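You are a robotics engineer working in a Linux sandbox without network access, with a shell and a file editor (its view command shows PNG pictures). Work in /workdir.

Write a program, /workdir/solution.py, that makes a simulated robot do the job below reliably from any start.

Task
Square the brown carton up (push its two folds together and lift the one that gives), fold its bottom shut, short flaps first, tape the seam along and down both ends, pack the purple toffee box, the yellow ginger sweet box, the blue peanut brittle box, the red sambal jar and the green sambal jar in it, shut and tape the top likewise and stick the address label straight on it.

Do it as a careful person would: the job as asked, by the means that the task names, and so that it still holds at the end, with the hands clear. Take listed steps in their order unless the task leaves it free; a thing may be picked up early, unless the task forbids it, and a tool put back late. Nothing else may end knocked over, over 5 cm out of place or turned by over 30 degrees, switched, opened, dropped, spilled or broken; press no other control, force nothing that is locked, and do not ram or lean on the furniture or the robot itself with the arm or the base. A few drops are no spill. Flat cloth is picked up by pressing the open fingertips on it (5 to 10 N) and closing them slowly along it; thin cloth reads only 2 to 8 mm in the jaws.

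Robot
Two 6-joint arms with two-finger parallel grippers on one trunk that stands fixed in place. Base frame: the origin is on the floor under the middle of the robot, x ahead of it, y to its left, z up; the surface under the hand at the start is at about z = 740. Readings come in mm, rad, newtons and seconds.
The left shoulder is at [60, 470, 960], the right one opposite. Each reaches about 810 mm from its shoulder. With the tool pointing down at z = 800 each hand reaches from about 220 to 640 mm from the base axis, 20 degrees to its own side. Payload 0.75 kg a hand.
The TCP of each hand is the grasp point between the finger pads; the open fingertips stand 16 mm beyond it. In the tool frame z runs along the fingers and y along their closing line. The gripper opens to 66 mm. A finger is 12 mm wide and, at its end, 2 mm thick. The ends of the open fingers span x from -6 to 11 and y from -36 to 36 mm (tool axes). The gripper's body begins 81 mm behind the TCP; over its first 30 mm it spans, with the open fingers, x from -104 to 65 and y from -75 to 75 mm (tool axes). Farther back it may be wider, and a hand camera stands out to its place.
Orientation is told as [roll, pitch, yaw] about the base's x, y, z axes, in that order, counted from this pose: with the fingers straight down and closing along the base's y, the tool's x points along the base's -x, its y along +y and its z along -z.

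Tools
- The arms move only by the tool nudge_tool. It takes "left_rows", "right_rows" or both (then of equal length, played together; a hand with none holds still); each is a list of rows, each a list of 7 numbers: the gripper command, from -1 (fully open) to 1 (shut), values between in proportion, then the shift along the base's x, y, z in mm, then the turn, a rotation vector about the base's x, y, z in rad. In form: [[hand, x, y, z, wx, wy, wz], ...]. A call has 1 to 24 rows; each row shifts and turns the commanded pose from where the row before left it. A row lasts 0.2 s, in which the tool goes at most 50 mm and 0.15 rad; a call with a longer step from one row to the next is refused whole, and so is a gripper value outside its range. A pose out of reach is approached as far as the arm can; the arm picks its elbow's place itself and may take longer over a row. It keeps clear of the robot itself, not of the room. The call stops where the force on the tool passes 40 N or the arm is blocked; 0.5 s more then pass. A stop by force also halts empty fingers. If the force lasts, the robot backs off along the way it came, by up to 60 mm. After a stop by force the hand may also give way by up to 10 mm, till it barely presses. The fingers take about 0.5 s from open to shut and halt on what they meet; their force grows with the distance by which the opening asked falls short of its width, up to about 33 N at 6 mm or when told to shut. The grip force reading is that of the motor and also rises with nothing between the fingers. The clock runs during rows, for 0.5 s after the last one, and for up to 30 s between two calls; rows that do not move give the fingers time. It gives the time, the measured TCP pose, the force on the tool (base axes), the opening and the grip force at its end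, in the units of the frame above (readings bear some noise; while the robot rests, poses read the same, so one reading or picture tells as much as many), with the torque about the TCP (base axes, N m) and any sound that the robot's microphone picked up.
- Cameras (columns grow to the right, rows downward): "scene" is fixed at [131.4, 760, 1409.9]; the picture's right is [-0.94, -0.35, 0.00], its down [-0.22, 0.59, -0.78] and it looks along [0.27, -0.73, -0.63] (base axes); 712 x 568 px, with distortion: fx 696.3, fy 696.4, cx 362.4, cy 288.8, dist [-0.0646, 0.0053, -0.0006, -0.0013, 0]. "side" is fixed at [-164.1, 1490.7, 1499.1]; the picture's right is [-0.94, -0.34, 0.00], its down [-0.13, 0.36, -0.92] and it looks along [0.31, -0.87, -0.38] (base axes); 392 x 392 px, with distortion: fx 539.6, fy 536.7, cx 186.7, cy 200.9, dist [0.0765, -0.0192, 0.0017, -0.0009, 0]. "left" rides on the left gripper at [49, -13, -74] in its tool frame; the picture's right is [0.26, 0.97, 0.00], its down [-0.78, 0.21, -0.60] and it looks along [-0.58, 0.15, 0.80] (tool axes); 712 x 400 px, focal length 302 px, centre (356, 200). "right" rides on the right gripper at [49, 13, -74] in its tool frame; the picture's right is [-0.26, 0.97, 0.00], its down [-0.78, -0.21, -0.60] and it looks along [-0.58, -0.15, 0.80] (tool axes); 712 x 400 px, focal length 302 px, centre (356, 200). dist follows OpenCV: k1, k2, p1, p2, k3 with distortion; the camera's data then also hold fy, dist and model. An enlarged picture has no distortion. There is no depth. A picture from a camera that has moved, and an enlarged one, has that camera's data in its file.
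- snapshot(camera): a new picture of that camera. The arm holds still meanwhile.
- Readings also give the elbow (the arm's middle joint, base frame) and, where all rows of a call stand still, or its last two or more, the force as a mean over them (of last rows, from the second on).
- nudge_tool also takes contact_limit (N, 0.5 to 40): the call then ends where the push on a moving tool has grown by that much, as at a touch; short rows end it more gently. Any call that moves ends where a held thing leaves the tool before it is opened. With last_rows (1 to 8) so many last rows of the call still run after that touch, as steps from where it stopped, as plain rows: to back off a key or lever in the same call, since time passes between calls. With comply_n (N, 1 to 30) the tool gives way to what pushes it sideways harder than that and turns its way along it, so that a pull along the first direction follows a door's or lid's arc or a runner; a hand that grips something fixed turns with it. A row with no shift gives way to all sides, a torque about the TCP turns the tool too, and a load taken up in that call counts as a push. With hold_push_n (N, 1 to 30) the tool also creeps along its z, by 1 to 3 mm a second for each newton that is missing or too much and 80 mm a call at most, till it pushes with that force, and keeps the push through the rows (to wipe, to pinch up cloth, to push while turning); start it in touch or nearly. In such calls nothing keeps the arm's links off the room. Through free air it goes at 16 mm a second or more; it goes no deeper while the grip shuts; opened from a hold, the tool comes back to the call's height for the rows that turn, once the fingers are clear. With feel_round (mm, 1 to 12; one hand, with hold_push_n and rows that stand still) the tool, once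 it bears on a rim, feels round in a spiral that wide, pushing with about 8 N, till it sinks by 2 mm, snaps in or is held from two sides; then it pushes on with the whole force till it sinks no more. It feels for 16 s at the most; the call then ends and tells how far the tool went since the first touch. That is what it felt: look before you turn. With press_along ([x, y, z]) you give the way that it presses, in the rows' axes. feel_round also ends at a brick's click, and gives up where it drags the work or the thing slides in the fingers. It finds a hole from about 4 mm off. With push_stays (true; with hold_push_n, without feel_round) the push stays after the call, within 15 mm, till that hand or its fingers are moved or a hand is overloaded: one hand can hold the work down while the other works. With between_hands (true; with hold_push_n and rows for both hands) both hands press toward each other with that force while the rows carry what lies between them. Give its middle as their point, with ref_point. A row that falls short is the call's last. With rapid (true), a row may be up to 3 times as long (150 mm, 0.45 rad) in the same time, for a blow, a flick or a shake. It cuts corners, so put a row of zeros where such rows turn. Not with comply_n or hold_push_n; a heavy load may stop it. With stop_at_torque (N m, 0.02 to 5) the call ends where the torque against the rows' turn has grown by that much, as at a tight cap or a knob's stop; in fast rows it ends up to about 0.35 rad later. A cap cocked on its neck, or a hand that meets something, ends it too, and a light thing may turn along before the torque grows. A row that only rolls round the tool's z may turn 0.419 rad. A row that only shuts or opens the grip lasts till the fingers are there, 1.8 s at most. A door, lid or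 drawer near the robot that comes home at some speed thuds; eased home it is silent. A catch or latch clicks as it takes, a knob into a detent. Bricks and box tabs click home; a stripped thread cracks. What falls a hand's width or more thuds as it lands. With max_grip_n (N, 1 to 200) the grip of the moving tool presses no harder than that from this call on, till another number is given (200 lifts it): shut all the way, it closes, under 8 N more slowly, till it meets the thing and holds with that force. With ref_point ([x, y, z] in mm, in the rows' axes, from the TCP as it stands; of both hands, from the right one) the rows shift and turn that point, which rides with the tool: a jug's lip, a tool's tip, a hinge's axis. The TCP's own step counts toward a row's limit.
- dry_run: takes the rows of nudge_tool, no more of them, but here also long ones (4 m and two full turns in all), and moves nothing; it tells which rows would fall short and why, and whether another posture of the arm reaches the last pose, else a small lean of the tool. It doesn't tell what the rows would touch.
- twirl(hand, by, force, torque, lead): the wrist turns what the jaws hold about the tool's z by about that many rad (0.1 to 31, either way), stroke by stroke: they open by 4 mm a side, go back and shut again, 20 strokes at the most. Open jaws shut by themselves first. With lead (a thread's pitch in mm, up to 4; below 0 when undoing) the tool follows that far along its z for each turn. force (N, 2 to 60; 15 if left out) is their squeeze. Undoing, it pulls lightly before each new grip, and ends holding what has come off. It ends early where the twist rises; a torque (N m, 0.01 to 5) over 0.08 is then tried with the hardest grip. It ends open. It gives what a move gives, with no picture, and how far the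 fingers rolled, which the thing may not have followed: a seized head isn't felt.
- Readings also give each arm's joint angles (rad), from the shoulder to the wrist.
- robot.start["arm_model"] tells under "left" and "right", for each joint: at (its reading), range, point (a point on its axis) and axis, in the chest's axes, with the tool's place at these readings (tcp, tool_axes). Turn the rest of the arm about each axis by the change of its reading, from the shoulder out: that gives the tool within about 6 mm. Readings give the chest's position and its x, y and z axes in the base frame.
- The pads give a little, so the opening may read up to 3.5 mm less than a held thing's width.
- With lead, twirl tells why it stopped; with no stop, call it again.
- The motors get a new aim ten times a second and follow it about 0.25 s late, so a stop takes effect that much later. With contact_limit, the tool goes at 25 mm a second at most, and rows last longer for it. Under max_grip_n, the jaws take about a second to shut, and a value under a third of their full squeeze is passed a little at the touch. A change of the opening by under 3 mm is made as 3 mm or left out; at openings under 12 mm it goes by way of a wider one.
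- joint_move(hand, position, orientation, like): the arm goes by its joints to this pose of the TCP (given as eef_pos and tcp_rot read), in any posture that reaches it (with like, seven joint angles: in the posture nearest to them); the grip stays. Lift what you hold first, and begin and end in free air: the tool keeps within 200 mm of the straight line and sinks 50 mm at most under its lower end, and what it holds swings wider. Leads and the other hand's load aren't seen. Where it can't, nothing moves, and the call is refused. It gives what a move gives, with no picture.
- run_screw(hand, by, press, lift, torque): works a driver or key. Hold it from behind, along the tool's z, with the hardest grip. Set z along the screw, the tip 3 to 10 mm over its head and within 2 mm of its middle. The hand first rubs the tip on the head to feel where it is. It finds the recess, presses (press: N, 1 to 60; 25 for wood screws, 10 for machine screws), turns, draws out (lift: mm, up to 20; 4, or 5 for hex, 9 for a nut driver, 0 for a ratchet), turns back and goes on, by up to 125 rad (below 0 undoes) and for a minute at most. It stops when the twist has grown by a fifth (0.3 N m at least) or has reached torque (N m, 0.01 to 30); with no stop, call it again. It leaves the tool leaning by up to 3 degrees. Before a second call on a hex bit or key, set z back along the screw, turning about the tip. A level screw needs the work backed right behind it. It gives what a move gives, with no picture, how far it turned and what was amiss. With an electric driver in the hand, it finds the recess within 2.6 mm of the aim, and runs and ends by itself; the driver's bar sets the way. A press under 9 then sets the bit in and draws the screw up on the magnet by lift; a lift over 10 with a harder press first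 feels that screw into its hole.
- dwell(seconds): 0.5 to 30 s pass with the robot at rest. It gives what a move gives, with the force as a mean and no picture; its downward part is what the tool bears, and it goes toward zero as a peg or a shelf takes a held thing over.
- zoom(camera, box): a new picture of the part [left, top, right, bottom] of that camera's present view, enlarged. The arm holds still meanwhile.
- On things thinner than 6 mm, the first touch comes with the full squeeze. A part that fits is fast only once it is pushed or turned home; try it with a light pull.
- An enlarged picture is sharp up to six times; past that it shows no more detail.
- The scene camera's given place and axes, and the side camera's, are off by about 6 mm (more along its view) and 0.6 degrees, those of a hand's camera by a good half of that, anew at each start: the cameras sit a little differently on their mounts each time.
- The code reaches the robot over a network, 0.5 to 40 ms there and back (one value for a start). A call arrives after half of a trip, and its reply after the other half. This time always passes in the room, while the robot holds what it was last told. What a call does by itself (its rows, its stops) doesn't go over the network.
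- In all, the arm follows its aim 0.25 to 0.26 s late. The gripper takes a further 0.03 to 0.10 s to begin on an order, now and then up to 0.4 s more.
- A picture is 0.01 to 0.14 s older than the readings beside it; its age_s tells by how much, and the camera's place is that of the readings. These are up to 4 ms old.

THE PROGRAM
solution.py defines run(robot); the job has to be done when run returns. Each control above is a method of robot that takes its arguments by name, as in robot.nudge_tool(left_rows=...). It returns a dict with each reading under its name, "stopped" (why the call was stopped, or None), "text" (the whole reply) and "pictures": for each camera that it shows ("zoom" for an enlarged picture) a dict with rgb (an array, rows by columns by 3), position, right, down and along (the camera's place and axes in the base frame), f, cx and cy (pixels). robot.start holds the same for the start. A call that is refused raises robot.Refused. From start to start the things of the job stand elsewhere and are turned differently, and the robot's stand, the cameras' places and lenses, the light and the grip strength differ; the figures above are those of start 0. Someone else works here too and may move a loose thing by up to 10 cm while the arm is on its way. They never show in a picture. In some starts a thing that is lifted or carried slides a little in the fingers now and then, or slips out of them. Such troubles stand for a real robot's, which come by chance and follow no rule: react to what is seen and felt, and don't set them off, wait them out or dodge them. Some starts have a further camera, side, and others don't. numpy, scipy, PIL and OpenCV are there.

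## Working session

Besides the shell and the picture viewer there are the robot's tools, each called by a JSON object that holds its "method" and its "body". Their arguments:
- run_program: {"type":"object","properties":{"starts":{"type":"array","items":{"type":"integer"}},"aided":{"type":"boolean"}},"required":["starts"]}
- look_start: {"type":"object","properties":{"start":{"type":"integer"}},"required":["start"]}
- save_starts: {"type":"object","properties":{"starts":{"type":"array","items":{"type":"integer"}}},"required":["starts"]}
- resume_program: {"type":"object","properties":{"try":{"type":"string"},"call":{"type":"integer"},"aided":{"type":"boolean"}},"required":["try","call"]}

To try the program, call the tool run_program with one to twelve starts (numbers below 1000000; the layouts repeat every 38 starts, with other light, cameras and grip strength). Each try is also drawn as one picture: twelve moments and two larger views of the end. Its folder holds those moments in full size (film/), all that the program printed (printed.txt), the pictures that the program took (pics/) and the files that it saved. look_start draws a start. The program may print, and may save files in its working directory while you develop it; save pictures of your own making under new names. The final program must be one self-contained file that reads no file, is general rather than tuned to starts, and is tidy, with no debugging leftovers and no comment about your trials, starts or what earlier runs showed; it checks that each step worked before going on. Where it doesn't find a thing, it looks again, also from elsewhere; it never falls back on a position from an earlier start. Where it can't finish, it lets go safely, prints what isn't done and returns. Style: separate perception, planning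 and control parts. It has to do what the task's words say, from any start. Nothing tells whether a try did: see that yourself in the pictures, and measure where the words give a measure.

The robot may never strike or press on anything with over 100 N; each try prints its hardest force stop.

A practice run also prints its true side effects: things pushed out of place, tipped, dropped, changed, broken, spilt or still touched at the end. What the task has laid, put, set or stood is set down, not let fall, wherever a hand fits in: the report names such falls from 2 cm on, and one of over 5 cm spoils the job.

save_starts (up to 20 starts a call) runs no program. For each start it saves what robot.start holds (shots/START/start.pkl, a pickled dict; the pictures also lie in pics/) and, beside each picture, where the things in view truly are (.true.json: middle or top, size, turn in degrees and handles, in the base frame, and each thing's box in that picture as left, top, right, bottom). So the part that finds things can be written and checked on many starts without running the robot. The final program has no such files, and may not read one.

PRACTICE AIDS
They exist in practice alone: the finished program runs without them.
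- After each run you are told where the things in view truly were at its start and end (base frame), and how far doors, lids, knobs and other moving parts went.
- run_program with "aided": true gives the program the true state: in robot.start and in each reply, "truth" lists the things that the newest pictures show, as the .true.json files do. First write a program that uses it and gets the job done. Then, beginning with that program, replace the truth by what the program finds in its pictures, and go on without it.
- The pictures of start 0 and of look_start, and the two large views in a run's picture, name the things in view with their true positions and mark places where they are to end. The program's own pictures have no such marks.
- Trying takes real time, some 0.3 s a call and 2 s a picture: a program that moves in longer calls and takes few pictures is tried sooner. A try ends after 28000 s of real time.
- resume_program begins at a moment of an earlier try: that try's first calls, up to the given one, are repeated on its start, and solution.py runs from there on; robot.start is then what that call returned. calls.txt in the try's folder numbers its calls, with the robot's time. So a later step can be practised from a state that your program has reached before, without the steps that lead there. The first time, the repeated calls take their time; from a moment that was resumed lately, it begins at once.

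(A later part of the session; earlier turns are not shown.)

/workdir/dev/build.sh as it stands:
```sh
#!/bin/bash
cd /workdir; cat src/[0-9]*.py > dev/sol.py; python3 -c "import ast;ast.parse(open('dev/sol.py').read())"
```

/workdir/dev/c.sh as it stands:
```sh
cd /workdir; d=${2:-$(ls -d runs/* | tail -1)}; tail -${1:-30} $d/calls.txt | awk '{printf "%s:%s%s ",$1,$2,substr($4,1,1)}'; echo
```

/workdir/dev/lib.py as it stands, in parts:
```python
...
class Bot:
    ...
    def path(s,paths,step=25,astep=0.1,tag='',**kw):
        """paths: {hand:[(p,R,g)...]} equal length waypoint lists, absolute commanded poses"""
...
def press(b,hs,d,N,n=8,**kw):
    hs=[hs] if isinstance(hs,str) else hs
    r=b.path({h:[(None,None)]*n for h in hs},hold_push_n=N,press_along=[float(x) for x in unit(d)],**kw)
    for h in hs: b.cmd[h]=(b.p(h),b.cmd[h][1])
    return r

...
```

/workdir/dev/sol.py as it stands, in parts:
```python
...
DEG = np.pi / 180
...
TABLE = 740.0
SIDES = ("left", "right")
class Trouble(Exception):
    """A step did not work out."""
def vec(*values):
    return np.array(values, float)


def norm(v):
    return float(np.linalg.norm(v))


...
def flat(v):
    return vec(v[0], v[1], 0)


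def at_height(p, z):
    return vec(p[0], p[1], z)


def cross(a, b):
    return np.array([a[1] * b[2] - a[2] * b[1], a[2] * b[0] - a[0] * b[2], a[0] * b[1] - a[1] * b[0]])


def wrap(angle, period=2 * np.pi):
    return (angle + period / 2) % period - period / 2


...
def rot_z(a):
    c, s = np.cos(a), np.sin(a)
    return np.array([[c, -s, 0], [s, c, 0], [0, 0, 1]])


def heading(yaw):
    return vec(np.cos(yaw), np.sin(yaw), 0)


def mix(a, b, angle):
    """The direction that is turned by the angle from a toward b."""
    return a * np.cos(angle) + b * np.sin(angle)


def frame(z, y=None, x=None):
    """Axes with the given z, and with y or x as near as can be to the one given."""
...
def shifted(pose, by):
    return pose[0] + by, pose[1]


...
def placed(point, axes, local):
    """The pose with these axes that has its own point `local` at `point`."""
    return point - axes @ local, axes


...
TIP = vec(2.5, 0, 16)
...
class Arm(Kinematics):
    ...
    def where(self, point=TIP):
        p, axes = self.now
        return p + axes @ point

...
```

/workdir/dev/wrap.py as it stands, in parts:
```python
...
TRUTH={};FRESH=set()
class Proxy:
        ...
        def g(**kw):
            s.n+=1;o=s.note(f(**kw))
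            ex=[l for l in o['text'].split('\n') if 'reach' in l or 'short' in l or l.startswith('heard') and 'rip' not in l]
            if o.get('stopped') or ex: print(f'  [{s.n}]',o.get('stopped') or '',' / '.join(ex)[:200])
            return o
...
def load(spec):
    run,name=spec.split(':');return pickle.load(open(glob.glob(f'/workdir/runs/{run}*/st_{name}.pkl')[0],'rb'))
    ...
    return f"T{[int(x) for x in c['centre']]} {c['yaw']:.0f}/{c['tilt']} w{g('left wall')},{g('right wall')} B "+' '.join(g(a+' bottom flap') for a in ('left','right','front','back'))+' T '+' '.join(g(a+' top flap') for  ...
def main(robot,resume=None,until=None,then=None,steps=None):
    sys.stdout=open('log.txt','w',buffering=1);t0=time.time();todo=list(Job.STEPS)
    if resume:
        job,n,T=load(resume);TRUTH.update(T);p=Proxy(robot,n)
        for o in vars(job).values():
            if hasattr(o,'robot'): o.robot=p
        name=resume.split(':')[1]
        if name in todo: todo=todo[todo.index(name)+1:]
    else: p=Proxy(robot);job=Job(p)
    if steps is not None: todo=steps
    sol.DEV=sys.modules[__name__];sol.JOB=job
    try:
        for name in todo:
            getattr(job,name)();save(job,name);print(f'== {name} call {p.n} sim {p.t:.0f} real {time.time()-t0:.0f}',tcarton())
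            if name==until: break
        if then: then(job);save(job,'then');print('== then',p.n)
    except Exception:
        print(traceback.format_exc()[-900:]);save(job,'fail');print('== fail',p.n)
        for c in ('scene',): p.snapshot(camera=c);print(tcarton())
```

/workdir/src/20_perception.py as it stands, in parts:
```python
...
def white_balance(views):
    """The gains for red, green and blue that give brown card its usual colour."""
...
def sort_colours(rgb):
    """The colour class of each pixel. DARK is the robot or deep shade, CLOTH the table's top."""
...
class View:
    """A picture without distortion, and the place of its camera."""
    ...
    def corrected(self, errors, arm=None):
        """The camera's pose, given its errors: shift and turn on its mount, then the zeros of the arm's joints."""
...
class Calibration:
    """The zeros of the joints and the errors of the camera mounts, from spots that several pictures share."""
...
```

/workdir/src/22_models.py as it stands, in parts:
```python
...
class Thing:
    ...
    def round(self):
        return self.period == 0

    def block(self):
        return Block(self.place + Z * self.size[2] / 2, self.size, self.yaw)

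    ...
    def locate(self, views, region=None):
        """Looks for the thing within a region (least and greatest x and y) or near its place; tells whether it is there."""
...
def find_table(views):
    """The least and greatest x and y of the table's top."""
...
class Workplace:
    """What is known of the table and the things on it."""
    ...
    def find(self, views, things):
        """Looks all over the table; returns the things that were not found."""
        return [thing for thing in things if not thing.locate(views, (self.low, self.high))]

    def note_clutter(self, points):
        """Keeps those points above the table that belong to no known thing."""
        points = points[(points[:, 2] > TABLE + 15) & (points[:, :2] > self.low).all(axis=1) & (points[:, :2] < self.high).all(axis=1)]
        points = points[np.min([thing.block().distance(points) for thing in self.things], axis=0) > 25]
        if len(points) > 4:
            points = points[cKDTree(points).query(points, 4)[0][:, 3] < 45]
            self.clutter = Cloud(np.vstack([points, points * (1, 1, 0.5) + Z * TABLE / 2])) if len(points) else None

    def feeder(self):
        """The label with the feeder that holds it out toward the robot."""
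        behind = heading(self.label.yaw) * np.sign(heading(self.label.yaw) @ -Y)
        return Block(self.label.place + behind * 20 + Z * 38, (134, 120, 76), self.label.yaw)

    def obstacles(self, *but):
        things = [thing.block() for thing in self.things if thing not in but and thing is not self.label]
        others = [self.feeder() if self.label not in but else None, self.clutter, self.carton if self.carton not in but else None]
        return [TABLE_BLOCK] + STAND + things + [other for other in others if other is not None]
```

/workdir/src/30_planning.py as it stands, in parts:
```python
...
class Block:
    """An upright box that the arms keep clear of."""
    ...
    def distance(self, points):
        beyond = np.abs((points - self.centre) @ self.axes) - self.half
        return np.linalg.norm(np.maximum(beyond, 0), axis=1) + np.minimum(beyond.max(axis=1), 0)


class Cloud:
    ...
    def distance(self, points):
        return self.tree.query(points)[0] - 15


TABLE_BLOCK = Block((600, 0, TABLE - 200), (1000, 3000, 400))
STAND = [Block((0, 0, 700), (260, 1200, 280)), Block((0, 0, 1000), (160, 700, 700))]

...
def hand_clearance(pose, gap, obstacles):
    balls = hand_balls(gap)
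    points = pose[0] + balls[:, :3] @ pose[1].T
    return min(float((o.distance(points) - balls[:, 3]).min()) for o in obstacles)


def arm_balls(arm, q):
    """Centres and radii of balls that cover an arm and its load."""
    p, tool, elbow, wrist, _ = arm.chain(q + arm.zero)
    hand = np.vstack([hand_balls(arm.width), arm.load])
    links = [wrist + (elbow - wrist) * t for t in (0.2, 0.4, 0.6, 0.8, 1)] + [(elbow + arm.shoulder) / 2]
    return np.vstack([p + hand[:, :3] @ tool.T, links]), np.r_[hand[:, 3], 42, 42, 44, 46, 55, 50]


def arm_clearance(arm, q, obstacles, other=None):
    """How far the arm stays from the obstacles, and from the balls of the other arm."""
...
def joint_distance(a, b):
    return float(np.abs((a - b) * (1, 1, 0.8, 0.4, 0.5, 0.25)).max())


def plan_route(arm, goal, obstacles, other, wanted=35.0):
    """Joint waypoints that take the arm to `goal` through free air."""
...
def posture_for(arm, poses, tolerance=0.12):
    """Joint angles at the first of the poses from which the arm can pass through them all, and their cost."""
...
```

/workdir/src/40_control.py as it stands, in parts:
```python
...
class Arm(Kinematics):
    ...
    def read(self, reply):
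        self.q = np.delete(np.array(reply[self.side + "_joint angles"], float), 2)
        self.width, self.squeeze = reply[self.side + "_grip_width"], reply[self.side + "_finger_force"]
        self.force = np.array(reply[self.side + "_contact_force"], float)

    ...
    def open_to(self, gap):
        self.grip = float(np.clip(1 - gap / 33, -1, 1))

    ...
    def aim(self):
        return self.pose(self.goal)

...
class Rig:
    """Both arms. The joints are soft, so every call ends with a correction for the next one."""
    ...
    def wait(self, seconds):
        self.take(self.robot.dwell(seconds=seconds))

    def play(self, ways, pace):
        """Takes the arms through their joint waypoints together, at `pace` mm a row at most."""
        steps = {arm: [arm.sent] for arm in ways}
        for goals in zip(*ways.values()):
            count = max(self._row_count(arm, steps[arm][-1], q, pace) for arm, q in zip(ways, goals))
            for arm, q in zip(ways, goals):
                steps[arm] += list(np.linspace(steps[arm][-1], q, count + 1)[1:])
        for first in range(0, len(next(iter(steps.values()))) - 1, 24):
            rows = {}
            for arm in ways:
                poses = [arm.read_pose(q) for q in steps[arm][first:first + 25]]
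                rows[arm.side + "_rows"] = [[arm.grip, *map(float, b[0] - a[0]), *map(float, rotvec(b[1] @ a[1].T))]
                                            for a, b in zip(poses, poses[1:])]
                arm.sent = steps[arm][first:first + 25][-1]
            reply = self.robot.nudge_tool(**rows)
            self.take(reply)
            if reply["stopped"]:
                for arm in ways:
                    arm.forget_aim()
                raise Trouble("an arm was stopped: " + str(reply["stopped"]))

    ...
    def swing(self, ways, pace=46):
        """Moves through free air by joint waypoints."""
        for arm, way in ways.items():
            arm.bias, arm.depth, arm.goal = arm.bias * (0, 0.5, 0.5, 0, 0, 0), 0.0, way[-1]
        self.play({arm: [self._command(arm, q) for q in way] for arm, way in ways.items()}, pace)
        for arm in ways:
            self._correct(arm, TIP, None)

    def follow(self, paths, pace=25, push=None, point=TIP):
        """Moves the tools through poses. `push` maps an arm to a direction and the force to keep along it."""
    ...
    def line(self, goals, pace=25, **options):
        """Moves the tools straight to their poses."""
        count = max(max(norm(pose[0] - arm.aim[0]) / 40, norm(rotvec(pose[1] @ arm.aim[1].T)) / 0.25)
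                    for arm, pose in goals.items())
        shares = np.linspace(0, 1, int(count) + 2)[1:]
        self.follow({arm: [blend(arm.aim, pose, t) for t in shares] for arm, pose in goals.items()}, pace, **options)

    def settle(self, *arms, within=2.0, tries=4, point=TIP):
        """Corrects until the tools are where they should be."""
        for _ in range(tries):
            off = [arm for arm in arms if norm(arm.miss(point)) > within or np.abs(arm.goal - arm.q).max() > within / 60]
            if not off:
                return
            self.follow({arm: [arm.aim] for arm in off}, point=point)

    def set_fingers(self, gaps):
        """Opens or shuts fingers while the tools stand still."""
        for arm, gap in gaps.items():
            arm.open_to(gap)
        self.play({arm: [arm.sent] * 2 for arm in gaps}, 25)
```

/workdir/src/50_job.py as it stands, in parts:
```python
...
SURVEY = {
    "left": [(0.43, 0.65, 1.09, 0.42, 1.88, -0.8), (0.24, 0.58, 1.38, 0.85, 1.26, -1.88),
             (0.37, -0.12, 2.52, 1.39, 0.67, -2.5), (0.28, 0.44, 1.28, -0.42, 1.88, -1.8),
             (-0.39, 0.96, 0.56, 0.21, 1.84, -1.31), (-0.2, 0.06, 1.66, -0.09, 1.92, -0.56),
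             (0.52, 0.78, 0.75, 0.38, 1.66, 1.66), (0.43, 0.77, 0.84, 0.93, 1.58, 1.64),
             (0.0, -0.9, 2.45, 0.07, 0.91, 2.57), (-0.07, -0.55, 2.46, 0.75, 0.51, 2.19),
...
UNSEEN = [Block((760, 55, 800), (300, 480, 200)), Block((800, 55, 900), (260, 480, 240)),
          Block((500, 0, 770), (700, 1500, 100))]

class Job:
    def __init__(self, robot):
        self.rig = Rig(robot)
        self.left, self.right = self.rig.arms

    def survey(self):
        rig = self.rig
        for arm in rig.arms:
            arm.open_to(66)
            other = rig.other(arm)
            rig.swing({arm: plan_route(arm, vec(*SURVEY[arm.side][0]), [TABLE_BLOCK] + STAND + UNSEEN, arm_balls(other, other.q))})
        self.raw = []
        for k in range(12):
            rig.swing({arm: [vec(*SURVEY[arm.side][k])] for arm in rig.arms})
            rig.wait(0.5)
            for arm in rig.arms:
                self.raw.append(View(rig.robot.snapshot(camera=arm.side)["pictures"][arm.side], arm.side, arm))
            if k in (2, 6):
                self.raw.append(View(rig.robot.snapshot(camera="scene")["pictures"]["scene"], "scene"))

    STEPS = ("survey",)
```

```bash
cd /workdir; python3 - <<'E'
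p='src/22_models.py';s=open(p).read()
s=s.replace('''        behind = heading(self.label.yaw) * np.sign(heading(self.label.yaw) @ -Y)
        return Block(self.label.place + behind * 20 + Z * 38, (134, 120, 76), self.label.yaw)
''','''        return Block(self.label.place + self.behind_label() * 14 + Z * 38, (120, 142, 76), self.label.yaw)

    def behind_label(self):
        along = heading(self.label.yaw + np.pi / 2)
        return along * np.sign(along[0])
''')
open(p,'w').write(s)

p='src/30_planning.py';s=open(p).read()
s+='''def best_way(arm, ways, obstacles=(), gap=66.0, wanted=12.0, tolerance=0.12):
    """Of several (cost, poses, anything), the one that suits the arm best: its poses, the rest and its first angles."""
    rated = []
    for cost, poses, extra in ways:
        clear = min(hand_clearance(pose, gap, obstacles) for pose in poses) if obstacles else wanted
        if clear > -6:
            rated.append((cost + max(0.0, wanted - clear) / 8, poses, extra))
    best = (np.inf, None)
    for cost, poses, extra in sorted(rated, key=lambda way: way[0]):
        if cost >= best[0]:
            break
        q, strain = posture_for(arm, poses, tolerance)
        if q is not None:
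            total = cost + strain + 0.1 * joint_distance(q, arm.q) + 0.2 * max(0.0, abs(q[3]) - 1.2)
            if total < best[0] and arm_clearance(arm, q, STAND) > 5:
                best = (total, (poses, extra, q))
    if best[1] is None:
        raise Trouble("no way for the hand to get there")
    return best[1]


def leaning(yaw, lean):
    """Tool axes with x toward the yaw, and the fingers leaning from straight down toward it."""
    return frame(mix(-Z, heading(yaw), lean), x=heading(yaw))


def grasp_ways(thing, leans):
    """Ways down onto a piece of goods, as (cost, [above, at], lean)."""
    grip = thing.place + Z * (44 if thing.round else 24)
    for yaw in np.arange(0, 2 * np.pi, np.pi / 8) if thing.round else (thing.yaw, thing.yaw + np.pi):
        for lean, cost in leans:
            at = grip, leaning(yaw, lean)
            yield cost, [(at_height(grip, thing.level + 108), at[1]), at], lean


def in_the_way(thing, zones):
    outline = np.array([(x, y, 0) for x in (-0.5, 0, 0.5) for y in (-0.5, 0, 0.5)]) * thing.size * (0.85 if thing.round else 1)
    return min(zone.distance(thing.place + outline @ rot_z(thing.yaw).T).min() for zone in zones)


def parking_places(thing, place, shoulder, zones):
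    """Free places (cost, point, yaw) for a piece of goods outside the zones, the best first."""
    others = [other.block() for other in place.goods if other is not thing] + [place.clutter] * (place.clutter is not None)
    places = []
    for x, y in itertools.product(np.arange(place.low[0], 640, 15), np.arange(250, place.high[1], 15)):
        point = vec(x, y, TABLE)
        radius = norm(flat(point - shoulder))
        for yaw in (0, np.pi / 2) if 230 < radius < 560 else ():
            body, jaws = (point + Z * 20 + np.array([(a, b, 0) for a in (-1, 0, 1) for b in (-1, 0, 1)]) * half @ rot_z(yaw).T
                          for half in (thing.size / 2, vec(15, 52, 0)))
            room = min((body[:, :2] - place.low).min() - 12, (place.high - body[:, :2]).min() - 12,
                       *(zone.distance(body).min() for zone in zones),
                       *(other.distance(np.vstack([body, jaws])).min() - 8 for other in others))
            if room > 0:
                crowding = sum(max(0, 32 - other.distance(body).min()) for other in others)
                places.append((max(0, 12 - room) / 12 + crowding / 12 + max(0, radius - 480) / 100
                               + norm(point - thing.place) / 600 - min(room, 40) / 400, point, yaw))
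    return sorted(places, key=lambda entry: entry[0])


'''
open(p,'w').write(s)

p='src/40_control.py';s=open(p).read()
s=s.replace("def play(self, ways, pace):","def play(self, ways, pace, **options):").replace("self.robot.nudge_tool(**rows)","self.robot.nudge_tool(**rows, **options)")
s=s.replace('''    def set_fingers(self, gaps):
        """Opens or shuts fingers while the tools stand still."""
        for arm, gap in gaps.items():
            arm.open_to(gap)
        self.play({arm: [arm.sent] * 2 for arm in gaps}, 25)
''','''    def press(self, push, within=3.0, tries=7, point=TIP):
        """Pushes the tools on from where they should be until they bear with their forces."""
        for _ in range(tries):
            self.follow({arm: [arm.aim] for arm in push}, push=push, point=point)
            if all(abs(newtons + arm.force @ along) < within for arm, (along, newtons) in push.items()):
                return

    def set_fingers(self, gaps, newtons=200):
        """Opens or shuts fingers while the tools stand still."""
        for arm, gap in gaps.items():
            arm.open_to(gap)
        self.play({arm: [arm.sent] * (2 if newtons == 200 else 5) for arm in gaps}, 25, max_grip_n=newtons)

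    def go(self, arm, q, obstacles, wanted=35.0):
        """Takes an arm round the obstacles and the other arm to these joint angles."""
        other = self.other(arm)
        self.swing({arm: plan_route(arm, np.asarray(q, float), obstacles, arm_balls(other, other.q), wanted)})


class Eyes:
    """The cameras, with what is known of their errors."""

    def __init__(self, rig):
        self.rig, self.errors, self.gains = rig, {}, {}

    def look(self, source):
        arm = dict(zip(SIDES, self.rig.arms)).get(source)
        view = View(self.rig.robot.snapshot(camera=source)["pictures"][source], source, arm, self.gains.get(source, 1.0))
        if self.errors:
            view.place, view.axes = view.corrected(self.errors[source], arm)
        return view

    def look_all(self):
        return [self.look(source) for source in ("scene",) + SIDES]

    def calibrate(self, views):
        """Learns the errors of cameras and joints from the views and corrects these; returns points seen in them."""
        arms = dict(zip(SIDES, self.rig.arms))
        self.gains = {source: white_balance([v for v in views if v.source == source]) for source in ("scene",) + SIDES}
        for view in views:
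            view.colours = sort_colours(view.rgb * self.gains[view.source])
        calibration = Calibration(views, arms)
        if calibration.agree.sum() < 200:
            raise Trouble("the pictures have too little in common to calibrate the arms")
        self.errors = calibration.errors
        for view in views:
            view.place, view.axes = view.corrected(self.errors[view.source], arms.get(view.source))
        for side, arm in arms.items():
            arm.zero = self.errors[side][6:]
        return calibration.points
''')
s=s.replace("self.rig.robot","self.rig.robot")
open(p,'w').write(s)

p='src/50_job.py';s=open(p).read()
s=s[:s.index('class Job:')].rstrip('\n')+'''
WATCH = {"left": (0.15, -0.25, 1.49, -0.07, 1.25, -1.32), "right": (-0.22, -0.22, 1.68, 0.11, 1.77, -0.85)}
BLANK_PLACE, BLANK_YAW = vec(395, 15, TABLE), -np.pi / 2
WORK_ZONES = [Block((390, 0, TABLE), (400, 560, 400)), Block((395, 280, TABLE), (150, 130, 400))]
GOODS_GRIP = 14


class Job:
    def __init__(self, robot):
        self.rig = Rig(robot)
        self.eyes = Eyes(self.rig)
        self.left, self.right = self.rig.arms
        self.place = Workplace()

    def watch(self, *arms):
        """Takes the arms aside, with their cameras on the work."""
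        for arm in arms or self.rig.arms:
            if joint_distance(arm.q, vec(*WATCH[arm.side])) > 0.1:
                arm.open_to(66)
                self.rig.go(arm, WATCH[arm.side], self.place.obstacles())

    def survey(self):
        """Looks over the table, calibrates the arms and finds everything."""
        rig, place, views = self.rig, self.place, []
        for arm in rig.arms:
            arm.open_to(66)
            rig.go(arm, SURVEY[arm.side][0], [TABLE_BLOCK] + STAND + UNSEEN)
        for k in range(len(SURVEY["left"])):
            rig.swing({arm: [vec(*SURVEY[arm.side][k])] for arm in rig.arms})
            rig.wait(0.5)
            views += [self.eyes.look(side) for side in SIDES + ("scene",) * (k % 4 == 2)]
        points = self.eyes.calibrate(views)
        place.low, place.high = find_table(views)
        missing = place.find(views, place.things)
        if missing:
            raise Trouble("not found: " + ", ".join(thing.name for thing in missing))
        place.note_clutter(points)

    def find_again(self, thing, arm):
        """Looks for a thing that is not where it was, from higher up and then all over the table."""
        self.watch(arm)
        views = self.eyes.look_all()
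        if thing.locate(views):
            return
        for q in SURVEY[arm.side]:
            if arm_clearance(arm, vec(*q), self.place.obstacles()) > 30:
                self.rig.go(arm, q, self.place.obstacles())
                views.append(self.eyes.look(arm.side))
        thing.level = TABLE
        if self.place.find(views, [thing]):
            raise Trouble("the " + thing.name + " was lost")

    def pick(self, thing, arm, leans):
        """Lifts a piece of goods; returns its pose in the tool's frame as (place, axes)."""
        rig = self.rig
        for _ in range(5):
            arm.open_to(66)
            around = self.place.obstacles(thing, self.place.blank)[1:]
            (above, at), _, q = best_way(arm, grasp_ways(thing, leans), around)
            rig.go(arm, q, self.place.obstacles(), 20)
            rig.settle(arm, within=4, tries=1)
            before = thing.place
            if not thing.locate([self.eyes.look(arm.side)]):
                self.find_again(thing, arm)
            if norm(thing.place - before) > 15 or norm(arm.aim[0] - above[0]) > 15:
                continue
            at = min((way[1][1] for way in grasp_ways(thing, leans)), key=lambda pose: norm(pose[1] - at[1]))
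            rig.line({arm: shifted(at, Z * 45)})
            rig.settle(arm, within=2.5, tries=2)
            rig.line({arm: at}, 15)
            rig.settle(arm, within=3, tries=1)
            rig.set_fingers({arm: 0}, GOODS_GRIP)
            p, axes = arm.now
            held = abs(arm.width - thing.size[1] + 1) < 4.5
            if not held:
                rig.set_fingers({arm: 66})
            rig.line({arm: shifted(at, Z * 84)})
            if held:
                local = axes.T @ (thing.place - p) * (1, 0, 1), axes.T @ rot_z(np.arctan2(-axes[0, 1], axes[1, 1]))
                spread = np.linspace(-1, 1, 3)[:, None] * (thing.size[0] - thing.size[1]) / 2 * local[1][:, 0]
                arm.load = np.c_[local[0] + local[1][:, 2] * thing.size[2] / 2 + spread, [thing.size[1] * 0.6] * 3]
                return local
        raise Trouble("the " + thing.name + " could not be picked up")

    def carry(self, thing, arm, places, level=TABLE):
        """Picks up a piece of goods and sets it down at the first of the places that suits."""
        rig = self.rig
        origin, axes = self.pick(thing, arm, [(lean * DEG, abs(lean) / 80) for lean in (0, -15, 15, -30, 30, -42, 42)])
        ways = [(cost, [shifted(pose, Z * 84), pose], (point, yaw)) for cost, point, yaw in places[:25] for turn in (0, np.pi)
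                for pose in [placed(at_height(point, level), rot_z(yaw + turn) @ axes.T, origin)]]
        (_, at), (point, yaw), q = best_way(arm, ways, self.place.obstacles(thing, self.place.blank)[1:], tolerance=0.02)
        rig.go(arm, q, self.place.obstacles(thing), 12)
        rig.line({arm: shifted(at, Z * 20)})
        rig.line({arm: at}, 10)
        rig.settle(arm, within=3, tries=1)
        rig.set_fingers({arm: 66})
        arm.load = arm.load[:0]
        thing.place, thing.yaw, thing.level = at_height(point, level), yaw, level
        rig.line({arm: shifted(at, Z * 84)}, 35)

    def clear_room(self):
        """Sets aside the goods that lie where the carton is worked on."""
        place, left = self.place, self.left
        for _ in range(12):
            todo = [thing for thing in place.goods if in_the_way(thing, WORK_ZONES) < -2 or thing.level > TABLE]
            if not todo:
                return
            thing = max(todo, key=lambda t: (t.level, min(in_the_way(t, [o.block()]) for o in place.goods if o is not t) > 25, t.place[1]))
            places = parking_places(thing, place, left.shoulder, WORK_ZONES)
            if norm(flat(thing.place - left.shoulder)) < 700:
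                self.watch(self.right)
                self.carry(thing, left, places)
            else:
                self.watch(left)
                shared = vec(place.blank.place[0], 10, TABLE)
                self.carry(thing, self.right, [(0, shared, -np.pi / 4)], TABLE + 13)
        raise Trouble("the goods could not be set aside")

    def place_blank(self):
        """Drags the flat carton, with the fingertips of both hands, to where it can be squared up."""
        rig, blank = self.rig, self.place.blank
        for _ in range(4):
            self.watch()
            if not blank.locate(self.eyes.look_all()):
                self.find_again(blank, self.right)
            start, yaw = blank.place, BLANK_YAW + wrap(blank.yaw - BLANK_YAW, np.pi)
            if norm(start - BLANK_PLACE) < 20 and abs(yaw - BLANK_YAW) < 5 * DEG:
                return
            track = [(start + (BLANK_PLACE - start) * t, yaw + (BLANK_YAW - yaw) * t ** 2) for t in np.linspace(0, 1, 7)]
            paths = {}
            for arm in rig.arms:
                spots = [centre + heading(angle) * 135 * arm.sign + Z * 12 for centre, angle in track]
                outward = np.arctan2(*(spots[3] - arm.shoulder)[1::-1])
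                ways = [(abs(lean - 20) / 60, [placed(p, leaning(outward + np.pi, -lean * DEG), TIP) for p in [spots[0] + Z * 85] + spots], None)
                        for lean in (20, 30, 40, 50)]
                (_, *paths[arm]), _, q = best_way(arm, ways)
                arm.open_to(0)
                rig.go(arm, q, self.place.obstacles(), 20)
            rig.line({arm: shifted(paths[arm][0], Z * 8) for arm in rig.arms})
            push = {arm: (-Z, 9) for arm in rig.arms}
            rig.follow({arm: paths[arm][:1] for arm in rig.arms})
            rig.press(push)
            for part in (slice(1, 3), slice(3, 5), slice(5, 7), slice(6, 7)):
                rig.follow({arm: paths[arm][part] for arm in rig.arms}, 15, push)
            blank.place, blank.yaw = track[-1]
            rig.line({arm: shifted(arm.aim, Z * 80) for arm in rig.arms})
        raise Trouble("the flat carton could not be put in place")

    STEPS = ("survey", "clear_room", "place_blank")
'''
open(p,'w').write(s)
p='dev/wrap.py';s=open(p).read()
s=s.replace('''def main(''','''def tthings(job):
    o=''
    for t in job.place.goods+[job.place.blank]:
        n=t.name if 'flat' not in t.name else 'brown carton';T=TRUTH.get(n)
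        if T: o+=f" {n[:4]}{t.place[:2].round()}{(t.place-vec(*T['centre'])-(heading(T['yaw']*DEG)*85 if 'brown' in n else 0))[:2].round()}{'' if n in FRESH else '~'}"
    return o.replace('.','')
def main(''')
s=s.replace("            if hasattr(o,'robot'): o.robot=p","            if hasattr(o,'robot'): o.robot=p")
open(p,'w').write(s)
E
bash dev/build.sh; cat > solution.py <<'E'
import sys;sys.path.insert(0,'/workdir/dev')
from wrap import *
def run(robot):
    main(robot,then=lambda j:print(tthings(j)))
E
```

```text
(no output)
```

{"method": "run_program", "body": {"starts": [3,13,26,10], "aided": true}}

```text
start 3: the program ran to its end; ended at 177 s after 128 calls; force stops 0; side effects: none; picture: runs/059_start3/film.png
truly, at the start (base frame, mm): brown carton middle [414.0, -7.0, 742.0], turned -85.0 degrees; purple toffee box middle [335.0, 192.0, 756.0], turned -92.0 degrees; brown carton inside top [370.0, -11.0, 828.0], turned -85.0 degrees; yellow ginger sweet box middle [447.0, 317.0, 755.0], turned -151.0 degrees; blue peanut brittle box middle [524.0, 213.0, 757.0], turned 12.0 degrees; red sambal jar middle [260.0, 163.0, 770.0], turned -19.0 degrees; green sambal jar middle [258.0, 315.0, 770.0], turned 127.0 degrees; address label middle [623.0, -304.0, 815.0], turned -113.0 degrees; brown carton front bottom flap middle [321.0, -16.0, 742.0], turned to 0.0 degrees (shut 90.0, open 0.0); brown carton left bottom flap middle [321.0, 20.0, 749.0], turned to 0.0 degrees (shut 90.0, open 0.0); brown carton back bottom flap middle [337.0, -185.0, 752.0], turned to 0.0 degrees (shut 90.0, open 0.0); brown carton left wall middle [411.0, 28.0, 749.0], turned to 2.0 degrees (shut 90.0, open 0.0); brown carton back wall middle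 [430.0, -176.0, 752.0], turned to 178.0 degrees (shut 90.0, open 0.0); brown carton right bottom flap middle [344.0, -219.0, 745.0], turned to -0.0 degrees (shut 90.0, open 0.0); brown carton right wall middle [433.0, -211.0, 745.0], turned to 2.0 degrees (shut 90.0, open 0.0); brown carton front top flap middle [507.0, 2.0, 742.0], turned to 0.0 degrees (shut 90.0, open 0.0)
truly, at the end (base frame, mm): brown carton middle [396.0, 90.0, 742.0], turned -89.0 degrees; purple toffee box middle [360.0, 509.0, 756.0], turned 2.0 degrees; brown carton inside top [352.0, 89.0, 828.0], turned -89.0 degrees; yellow ginger sweet box middle [450.0, 404.0, 755.0], turned -180.0 degrees; blue peanut brittle box middle [525.0, 495.0, 757.0], turned 1.0 degrees; red sambal jar middle [283.0, 412.0, 770.0], turned -132.0 degrees; green sambal jar middle [258.0, 315.0, 770.0], turned 127.0 degrees; address label middle [623.0, -304.0, 815.0], turned -113.0 degrees; red tape gun middle [457.0, -500.0, 769.0], turned 9.0 degrees
truly, parts that move: brown carton front bottom flap turns from 90 (shut) to 0 (open) degrees: 0 at the start, 0 to 0 on the way, 0 at the end; brown carton left bottom flap turns from 90 (shut) to 0 (open) degrees: 0 at the start, 0 to 0 on the way, 0 at the end; brown carton back bottom flap turns from 90 (shut) to 0 (open) degrees: 0 at the start, 0 to 0 on the way, 0 at the end; brown carton left wall turns from 90 (shut) to 0 (open) degrees: 2 at the start, 2 to 2 on the way, 2 at the end; brown carton back wall turns from 90 (shut) to 0 (open) degrees: 178 at the start, 178 to 178 on the way, 178 at the end; brown carton right bottom flap turns from 90 (shut) to 0 (open) degrees: -0 at the start, -0 to -0 on the way, -0 at the end; brown carton right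 wall turns from 90 (shut) to 0 (open) degrees: 2 at the start, 2 to 2 on the way, 2 at the end; brown carton front top flap turns from 90 (shut) to 0 (open) degrees: 0 at the start, 0 to 0 on the way, 0 at the end

start 13: the program ran to its end; ended at 162 s after 114 calls; force stops 0; side effects: none; picture: runs/059_start13/film.png
truly, at the start (base frame, mm): brown carton middle [359.0, -17.0, 742.0], turned -79.0 degrees; purple toffee box middle [266.0, 333.0, 756.0], turned 169.0 degrees; brown carton inside top [316.0, -26.0, 828.0], turned -79.0 degrees; yellow ginger sweet box middle [445.0, 317.0, 755.0], turned 28.0 degrees; blue peanut brittle box middle [545.0, -91.0, 757.0], turned -72.0 degrees; red sambal jar middle [485.0, 196.0, 770.0], turned 5.0 degrees; green sambal jar middle [251.0, 209.0, 770.0], turned -152.0 degrees; address label middle [588.0, -410.0, 815.0], turned -89.0 degrees; red tape gun middle [367.0, -561.0, 769.0], turned -12.0 degrees; brown carton left top flap middle [441.0, 34.0, 749.0], turned to 0.0 degrees (shut 90.0, open 0.0); brown carton left wall middle [353.0, 17.0, 749.0], turned to 2.0 degrees (shut 90.0, open 0.0); brown carton front top flap middle [452.0, 0.0, 742.0], turned to 0.0 degrees (shut 90.0, open 0.0); brown carton left bottom flap middle [264.0, 0.0, 749.0], turned to 0.0 degrees (shut 90.0, open 0.0); brown carton front bottom flap middle [267.0, -35.0, 742.0], turned to 0.0 degrees (shut 90.0, open 0.0); carton leaflet middle [714.0, 31.0, 873.0], turned -95.0 degrees; label feeder middle [614.0, -409.0, 777.0], turned -89.0 degrees
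truly, at the end (base frame, mm): brown carton middle [357.0, -19.0, 742.0], turned -77.0 degrees; purple toffee box middle [266.0, 333.0, 756.0], turned 169.0 degrees; brown carton inside top [313.0, -29.0, 828.0], turned -77.0 degrees; yellow ginger sweet box middle [437.0, 401.0, 755.0], turned 0.0 degrees; blue peanut brittle box middle [373.0, 8.0, 768.0], turned -47.0 degrees; red sambal jar middle [525.0, 327.0, 770.0], turned 95.0 degrees; green sambal jar middle [301.0, 416.0, 770.0], turned 95.0 degrees; address label middle [588.0, -410.0, 815.0], turned -89.0 degrees; red tape gun middle [367.0, -561.0, 769.0], turned -12.0 degrees; label feeder middle [614.0, -409.0, 777.0], turned -89.0 degrees; brown carton right bottom flap middle [314.0, -239.0, 745.0], turned to -0.0 degrees (shut 90.0, open 0.0)
truly, parts that move: brown carton left top flap turns from 90 (shut) to 0 (open) degrees: 0 at the start, 0 to 0 on the way, -0 at the end; brown carton left wall turns from 90 (shut) to 0 (open) degrees: 2 at the start, 2 to 2 on the way, 2 at the end; brown carton front top flap turns from 90 (shut) to 0 (open) degrees: 0 at the start, 0 to 0 on the way, 0 at the end; brown carton left bottom flap turns from 90 (shut) to 0 (open) degrees: 0 at the start, 0 to 0 on the way, 0 at the end; brown carton front bottom flap turns from 90 (shut) to 0 (open) degrees: 0 at the start, 0 to 0 on the way, 0 at the end; brown carton back wall turns from 90 (shut) to 0 (open) degrees: 178 at the start, 178 to 178 on the way, 178 at the end; brown carton back bottom flap turns from 90 (shut) to 0 (open) degrees: 0 at the start, 0 to 0 on the way, 0 at the end; brown carton back top flap turns from 90 (shut) to 0 (open) degrees: 0 at the start, 0 to 0.5 on the way, 0.4 at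 the end

start 26: the program ran to its end; ended at 140 s after 98 calls; force stops 0; side effects: none; picture: runs/059_start26/film.png
truly, at the start (base frame, mm): brown carton middle [465.0, 85.0, 742.0], turned -90.0 degrees; purple toffee box middle [489.0, 298.0, 756.0], turned -166.0 degrees; brown carton inside top [420.0, 85.0, 828.0], turned -90.0 degrees; yellow ginger sweet box middle [442.0, 471.0, 755.0], turned 134.0 degrees; blue peanut brittle box middle [679.0, 365.0, 757.0], turned 179.0 degrees; red sambal jar middle [332.0, 299.0, 770.0], turned 37.0 degrees; green sambal jar middle [319.0, 446.0, 770.0], turned -176.0 degrees; address label middle [685.0, -250.0, 815.0], turned -90.0 degrees; brown carton back bottom flap middle [371.0, -85.0, 752.0], turned to 0.0 degrees (shut 90.0, open 0.0); brown carton front bottom flap middle [371.0, 85.0, 742.0], turned to 0.0 degrees (shut 90.0, open 0.0); brown carton left bottom flap middle [375.0, 120.0, 749.0], turned to 0.0 degrees (shut 90.0, open 0.0); brown carton back wall middle [465.0, -85.0, 752.0], turned to 178.0 degrees (shut 90.0, open 0.0); brown carton left wall middle [465.0, 120.0, 749.0], turned to 2.0 degrees (shut 90.0, open 0.0); brown carton back top flap middle [559.0, -85.0, 752.0], turned to 0.0 degrees (shut 90.0, open 0.0); brown carton front top flap middle [559.0, 85.0, 742.0], turned to 0.0 degrees (shut 90.0, open 0.0); brown carton left top flap middle [555.0, 120.0, 749.0], turned to 0.0 degrees (shut 90.0, open 0.0)
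truly, at the end (base frame, mm): brown carton middle [393.0, 100.0, 742.0], turned -91.0 degrees; purple toffee box middle [542.0, 530.0, 756.0], turned -90.0 degrees; brown carton inside top [348.0, 101.0, 828.0], turned -91.0 degrees; yellow ginger sweet box middle [442.0, 471.0, 755.0], turned 134.0 degrees; blue peanut brittle box middle [679.0, 365.0, 757.0], turned 179.0 degrees; red sambal jar middle [526.0, 396.0, 770.0], turned 14.0 degrees; green sambal jar middle [319.0, 446.0, 770.0], turned -176.0 degrees; address label middle [685.0, -250.0, 815.0], turned -90.0 degrees; red tape gun middle [474.0, -371.0, 769.0], turned 2.0 degrees
truly, parts that move: brown carton back bottom flap turns from 90 (shut) to 0 (open) degrees: 0 at the start, 0 to 0 on the way, 0 at the end; brown carton front bottom flap turns from 90 (shut) to 0 (open) degrees: 0 at the start, 0 to 0 on the way, 0 at the end; brown carton left bottom flap turns from 90 (shut) to 0 (open) degrees: 0 at the start, 0 to 0 on the way, 0 at the end; brown carton back wall turns from 90 (shut) to 0 (open) degrees: 178 at the start, 178 to 178 on the way, 178 at the end; brown carton left wall turns from 90 (shut) to 0 (open) degrees: 2 at the start, 2 to 2 on the way, 2 at the end; brown carton back top flap turns from 90 (shut) to 0 (open) degrees: 0 at the start, 0 to 0 on the way, 0 at the end; brown carton front top flap turns from 90 (shut) to 0 (open) degrees: 0 at the start, 0 to 0 on the way, 0 at the end; brown carton left top flap turns from 90 (shut) to 0 (open) degrees: 0 at the start, 0 to 0 on the way, 0 at the end

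start 10: the program ran to its end; ended at 217 s after 158 calls; force stops 0; side effects: none; picture: runs/059_start10/film.png
truly, at the start (base frame, mm): brown carton middle [404.0, -87.0, 742.0], turned -121.0 degrees; purple toffee box middle [356.0, 176.0, 756.0], turned -50.0 degrees; brown carton inside top [365.0, -64.0, 828.0], turned -121.0 degrees; yellow ginger sweet box middle [457.0, 298.0, 755.0], turned 115.0 degrees; blue peanut brittle box middle [563.0, 210.0, 757.0], turned 83.0 degrees; red sambal jar middle [251.0, 119.0, 770.0], turned -10.0 degrees; green sambal jar middle [337.0, 338.0, 770.0], turned 6.0 degrees; address label middle [710.0, -342.0, 815.0], turned -57.0 degrees; brown carton back wall middle [317.0, -233.0, 752.0], turned to 178.0 degrees (shut 90.0, open 0.0); brown carton back bottom flap middle [236.0, -185.0, 752.0], turned to 0.0 degrees (shut 90.0, open 0.0); brown carton front bottom flap middle [323.0, -39.0, 742.0], turned to 0.0 degrees (shut 90.0, open 0.0); brown carton left wall middle [422.0, -57.0, 749.0], turned to 2.0 degrees (shut 90.0, open 0.0); brown carton left bottom flap middle [344.0, -11.0, 749.0], turned to 0.0 degrees (shut 90.0, open 0.0); brown carton back top flap middle [397.0, -281.0, 752.0], turned to 0.0 degrees (shut 90.0, open 0.0); brown carton front top flap middle [484.0, -135.0, 742.0], turned to 0.0 degrees (shut 90.0, open 0.0); brown carton left top flap middle [499.0, -103.0, 749.0], turned to 0.0 degrees (shut 90.0, open 0.0)
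truly, at the end (base frame, mm): brown carton middle [396.0, 89.0, 742.0], turned -92.0 degrees; purple toffee box middle [438.0, 455.0, 756.0], turned 90.0 degrees; brown carton inside top [351.0, 91.0, 828.0], turned -92.0 degrees; yellow ginger sweet box middle [512.0, 336.0, 755.0], turned 90.0 degrees; blue peanut brittle box middle [544.0, 468.0, 757.0], turned 89.0 degrees; red sambal jar middle [257.0, 323.0, 770.0], turned -32.0 degrees; green sambal jar middle [334.0, 397.0, 770.0], turned -16.0 degrees; address label middle [710.0, -342.0, 815.0], turned -57.0 degrees; red tape gun middle [430.0, -430.0, 769.0], turned 20.0 degrees
truly, parts that move: brown carton back wall turns from 90 (shut) to 0 (open) degrees: 178 at the start, 178 to 178 on the way, 178 at the end; brown carton back bottom flap turns from 90 (shut) to 0 (open) degrees: 0 at the start, 0 to 0 on the way, 0 at the end; brown carton front bottom flap turns from 90 (shut) to 0 (open) degrees: 0 at the start, 0 to 0 on the way, 0 at the end; brown carton left wall turns from 90 (shut) to 0 (open) degrees: 2 at the start, 2 to 2 on the way, 2 at the end; brown carton left bottom flap turns from 90 (shut) to 0 (open) degrees: 0 at the start, 0 to 0 on the way, 0 at the end; brown carton back top flap turns from 90 (shut) to 0 (open) degrees: 0 at the start, 0 to 0 on the way, 0 at the end; brown carton front top flap turns from 90 (shut) to 0 (open) degrees: 0 at the start, 0 to 0 on the way, 0 at the end; brown carton left top flap turns from 90 (shut) to 0 (open) degrees: 0 at the start, 0 to 0 on the way, 0 at the end
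```

```bash
cd /workdir; cat > dev/a.sh <<'E'
#!/bin/bash
# a.sh [width] [run]: logs of all starts of the last run
cd /workdir; r=${2:-$(ls -d runs/* | tail -1 | cut -c6-8)}; for d in runs/${r}_*; do echo "# $d"; cut -c1-${1:-200} $d/log.txt; grep -A20 Traceback $d/printed.txt|tail -6; done
E
chmod +x dev/a.sh; dev/a.sh
```

```text
# runs/059_start10
== survey call 53 sim 52 real 114 T[404, -87, 742] -121/0 w2~,2~ B 0~ -0~ 0~ 0 T 0 -0~ 0 0
== clear_room call 119 sim 165 real 254 T[404, -87, 742] -121/0 w2,2~ B 0 -0~ 0 0~ T 0~ -0~ 0~ 0
== place_blank call 158 sim 217 real 324 T[396, 89, 742] -92/0 w2~,2~ B 0~ 0~ 0~ 0~ T 0~ 0~ 0~ 0~
 purp[435 460][-3  5] yell[510 340][-2  4] blue[540 475][-4  7] red [255 325][-2  2] gree[330 400][-4  3] brow[393   6][-0  2]
== then 158
# runs/059_start13
== survey call 53 sim 51 real 114 T[359, -17, 742] -79/0 w2~,2 B 0~ -0~ 0~ 0 T 0~ -0~ 0~ 0
n
    getattr(job,name)();save(job,name);print(f'== {name} call {p.n} sim {p.t:.0f} real {time.time()-t0:.0f}',tcarton())
    ~~~~~~~~~~~~~~~~~^^
  File "/workdir/dev/sol.py", line 1070, in clear_room
    self.carry(thing, left, places)
    ~~~~~~~~~~^^^^^^^^^^^^^^^^^^^^^
  File "/workdir/dev/sol.py", line 1046, in carry
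    origin, axes = self.pick(thing, arm, [(lean * DEG, abs(lean) / 80) for lean in (0, -15, 15, -30, 30, -42, 42)])
                   ~~~~~~~~~^^^^^^^^^^^^^^^^^^^^^^^^^^^^^^^^^^^^^^^^^^^^^^^^^^^^^^^^^^^^^^^^^^^^^^^^^^^^^^^^^^^^^^^
  File "/workdir/dev/sol.py", line 1017, in pick
    (above, at), _, q = best_way(arm, grasp_ways(thing, leans), around)
                        ~~~~~~~~^^^^^^^^^^^^^^^^^^^^^^^^^^^^^^^^^^^^^^^
  File "/workdir/dev/sol.py", line 695, in best_way
    raise Trouble("no way for the hand to get there")
sol.Trouble: no way for the hand to get there

== fail 113
T[357, -19, 742] -77/0 w2~,2~ B 0~ -0 0~ 0~ T -0~ -0~ 0~ 0~
# runs/059_start26
== survey call 53 sim 54 real 115 T[465, 85, 742] -90/0 w2,2~ B 0 -0~ 0~ 0~ T 0 -0 0 0~
== clear_room call 79 sim 114 real 183 T[465, 85, 742] -90/0 w2,2~ B 0 -0~ 0~ 0~ T 0 -0~ 0~ 0~
== place_blank call 98 sim 140 real 217 T[393, 100, 742] -91/0 w2~,2~ B 0~ -0~ 0~ 0~ T 0~ -0~ 0~ 0~
 purp[535 535][-7  5] yell[436 475][-6  4] blue[673 370][-6  5] red [520 400][-6  4] gree[313 449][-6  3] brow[387  16][-4  1]
== then 98
# runs/059_start3
== survey call 53 sim 52 real 110 T[414, -7, 742] -85/0 w2~,2 B 0~ -0 0~ 0 T 0~ -0 0~ 0
== clear_room call 106 sim 151 real 227 T[414, -7, 742] -85/0 w2~,2~ B 0~ -0~ 0~ 0~ T 0~ -0~ 0~ 0~
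== place_blank call 128 sim 177 real 262 T[396, 90, 742] -89/0 w2~,2~ B 0~ -0~ 0~ 0~ T 0~ -0~ 0~ 0~
 purp[365 505][ 5 -4] yell[455 400][ 5 -4] blue[530 490][ 5 -5] red [290 415][7 3] gree[262 313][ 4 -2] brow[398   1][ 1 -4]
== then 128
```

```bash
cd /workdir/dev; python3 - <<'E'
from wrap import *
j,n,T=load('059_start13:fail');print([(g.name,g.place,g.level,round(g.yaw,2)) for g in j.place.goods]);print(j.left.q,j.right.q)
t=j.place.goods[2];ob=j.place.obstacles(t,j.place.blank)[1:]
for c,P,l in grasp_ways(t,[(0,0),(.3,0),(-.3,0)]): print([round(hand_clearance(P[1],66,[o])) for o in ob],posture_for(j.left,P))
E
bash c.sh 30 runs/059_start13
```

```text
[('purple toffee box', array([262.5, 332.3, 740. ]), 740.0, np.float64(-0.2)), ('yellow ginger sweet box', array([435., 400., 740.]), 740.0, 0), ('blue peanut brittle box', array([373.,  10., 753.]), 753.0, -0.79), ('red sambal jar', array([525., 325., 740.]), 740.0, 1.57), ('green sambal jar', array([300., 415., 740.]), 740.0, 1.57)]
[ 0.1 -0.2  1.4 -0.   1.3 -1.3] [-0.2 -0.2  1.7  0.1  1.8 -0.8]
[162, 204, 230, 310, 251, 304, 435, 326, 195] (array([ 1. ,  0.8,  0.9, -0.1,  1.4, -3. ]), np.float64(0.3854264767974585))
[134, 183, 198, 286, 241, 276, 445, 353, 210] (array([ 1. ,  0.6,  1.4, -0.1,  0.9, -3. ]), np.float64(0.21395743811359047))
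[194, 231, 265, 328, 259, 336, 420, 303, 182] (None, inf)
[182, 231, 244, 313, 249, 323, 434, 297, 172] (array([ 1. ,  0.8,  0.9, -0. ,  1.4,  0.1]), np.float64(0.034934294160423006))
[197, 247, 265, 325, 257, 346, 412, 265, 154] (None, inf)
[164, 207, 221, 299, 241, 304, 447, 336, 200] (array([ 1. ,  0.6,  1.4, -0.1,  0.9,  0.2]), np.float64(0.006746808655008432))
85:120.0n 86:120.7n 87:122.0n 88:124.5n 89:126.2n 90:129.2n 91:130.6n 92:132.0n 93:132.8n 94:133.9n 95:135.0n 96:137.6n 97:141.4n 98:142.1n 99:142.1s 100:143.2n 101:143.9n 102:144.6n 103:145.9n 104:146.7n 105:149.4n 106:151.1n 107:152.6n 108:153.8n 109:155.1n 110:155.8n 111:156.9n 112:158.0n 113:162.2n 114:162.3s 
```

```bash
cd /workdir; python3 -c "
import cv2,numpy as np
a=cv2.imread('start0/pics/000_side.png');cv2.imwrite('dev/v.png',cv2.resize(a,None,fx=1.6,fy=1.6))"
```

```text
(no output)
```

View /workdir/dev/v.png

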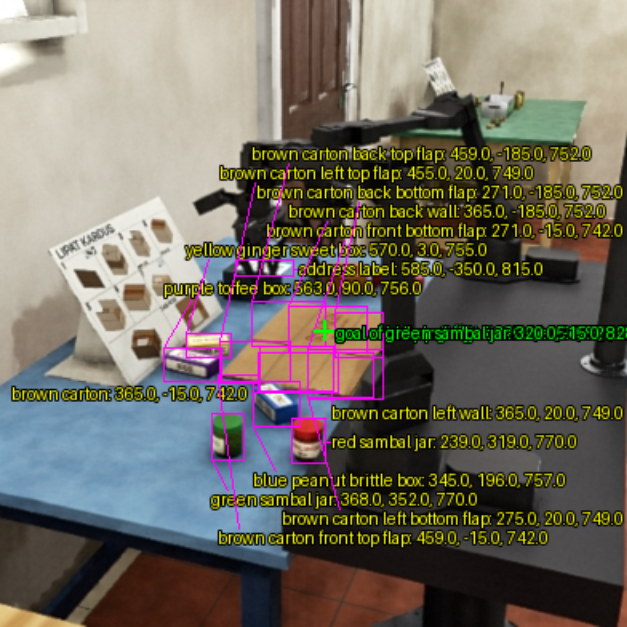

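```bash
cd /workdir; sed -i 's|Block((0, 0, 1000), (160, 700, 700))\]|Block((-160, 0, 1100), (200, 240, 700))]|' src/30_planning.py; bash dev/build.sh; cat > solution.py <<'E'
import sys;sys.path.insert(0,'/workdir/dev')
from wrap import *
def test(j):
    rig,L,R=j.rig,j.left,j.right;b=j.place.blank
    u=heading(BLANK_YAW+wrap(b.yaw-BLANK_YAW,np.pi));v=cross(Z,u);gap=40;first=True
    for el,stack in ((52,1),(75,0)):
      for n,(er,h) in enumerate(((66,3),(66,5),(66,7),(66,9),(66,11),(66,13),(78,7),(78,9),(78,11))):
        j.eyes.look('scene');c=TRUTH['brown carton'];C=at_height(c['centre'],TABLE)+(b.place-u*85-C0 if not first else 0)
        if first: C0=C;C=b.place-u*85
        zl=mix(u,-Z,el*DEG);RL=frame(zl,x=-v) if stack else frame(zl,x=u)
        PL=vec(2.5,2*np.sign(-RL[:,1]@u),16) if stack else vec(-6,0,16)
        RR=frame(mix(-u,-Z,er*DEG),x=-v);PR=vec(2.5,gap/2*np.sign(RR[:,1]@u),16)
        pl=lambda d,z:placed(C-u*(120+d)+Z*z,RL,PL)
        pr=lambda d,z:placed(C+u*(290+d)+Z*z,RR,PR)
        if first:
            L.open_to(0);R.open_to(gap)
            for arm,p in ((L,pl(16,70)),(R,pr(14,70))): rig.go(arm,posture_for(arm,[p])[0],j.place.obstacles(),15)
        first=False
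        if n==0:
            rig.line({L:pl(16,10)});rig.follow({L:[pl(16,0)]},point=PL);rig.press({L:(-Z,5)},point=PL);zL=L.where(PL)[2]-TABLE
            rig.follow({L:[pl(5,zL+1)]},point=PL);rig.follow({L:[pl(4,zL)]},point=PL);rig.press({L:(-Z,8)},point=PL)
        rig.line({R:pr(14,12)})
        if n in (0,6):
            rig.follow({R:[pr(14,0)]},point=PR);rig.press({R:(-Z,5)},point=PR);zR=R.where(PR)[2]-TABLE-2*np.cos(er*DEG);print('landed',el,round(zL,1),round(zR,1))
        rig.follow({R:[pr(10,zR+h)]},point=PR);rig.settle(R,within=.8,tries=4,point=PR)
        hz=lambda:R.where(PR)[2]-TABLE-zR
        o=f'el{el} e{er} h{h}: {hz():.1f}';push={R:(-u,20)}
        for i in range(12):
            rig.follow({R:[pr(0,zR+h)],L:[pl(4,zL)]},push={**push,L:(-Z,8)},point=PR)
            if i<4: o+=f' {hz():.1f}/{R.force@u:.0f}'
            if R.force@u>17 or (R.where(PR)-C)@u<270: break
        for k in (0,8,16):
            if k: rig.follow({R:[pr(0,zR+h+k)]},push=push,point=PR)
            j.eyes.look('scene');th=[TRUTH[w]['now'] for w in ('brown carton left wall','brown carton right wall') if w in FRESH]+[-1]
            o+=f" [z{hz():.0f} F{R.force@u:.0f} t{TRUTH['brown carton']['tilt']} {th[0]:.1f}]"
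            if th[0]>5: break
        print(o,f'L{(L.where(PL)-C)@u+120:.0f}')
        rig.follow({R:[pr(0,zR+h)]},push={R:(-u,0)},point=PR);R.bias*=.5;rig.line({R:pr(25,zR+h+5)},8)
      rig.line({L:pl(25,20)})
def run(robot):
    main(robot,resume='059_start3:place_blank',then=test)
E
```

```text
(no output)
```

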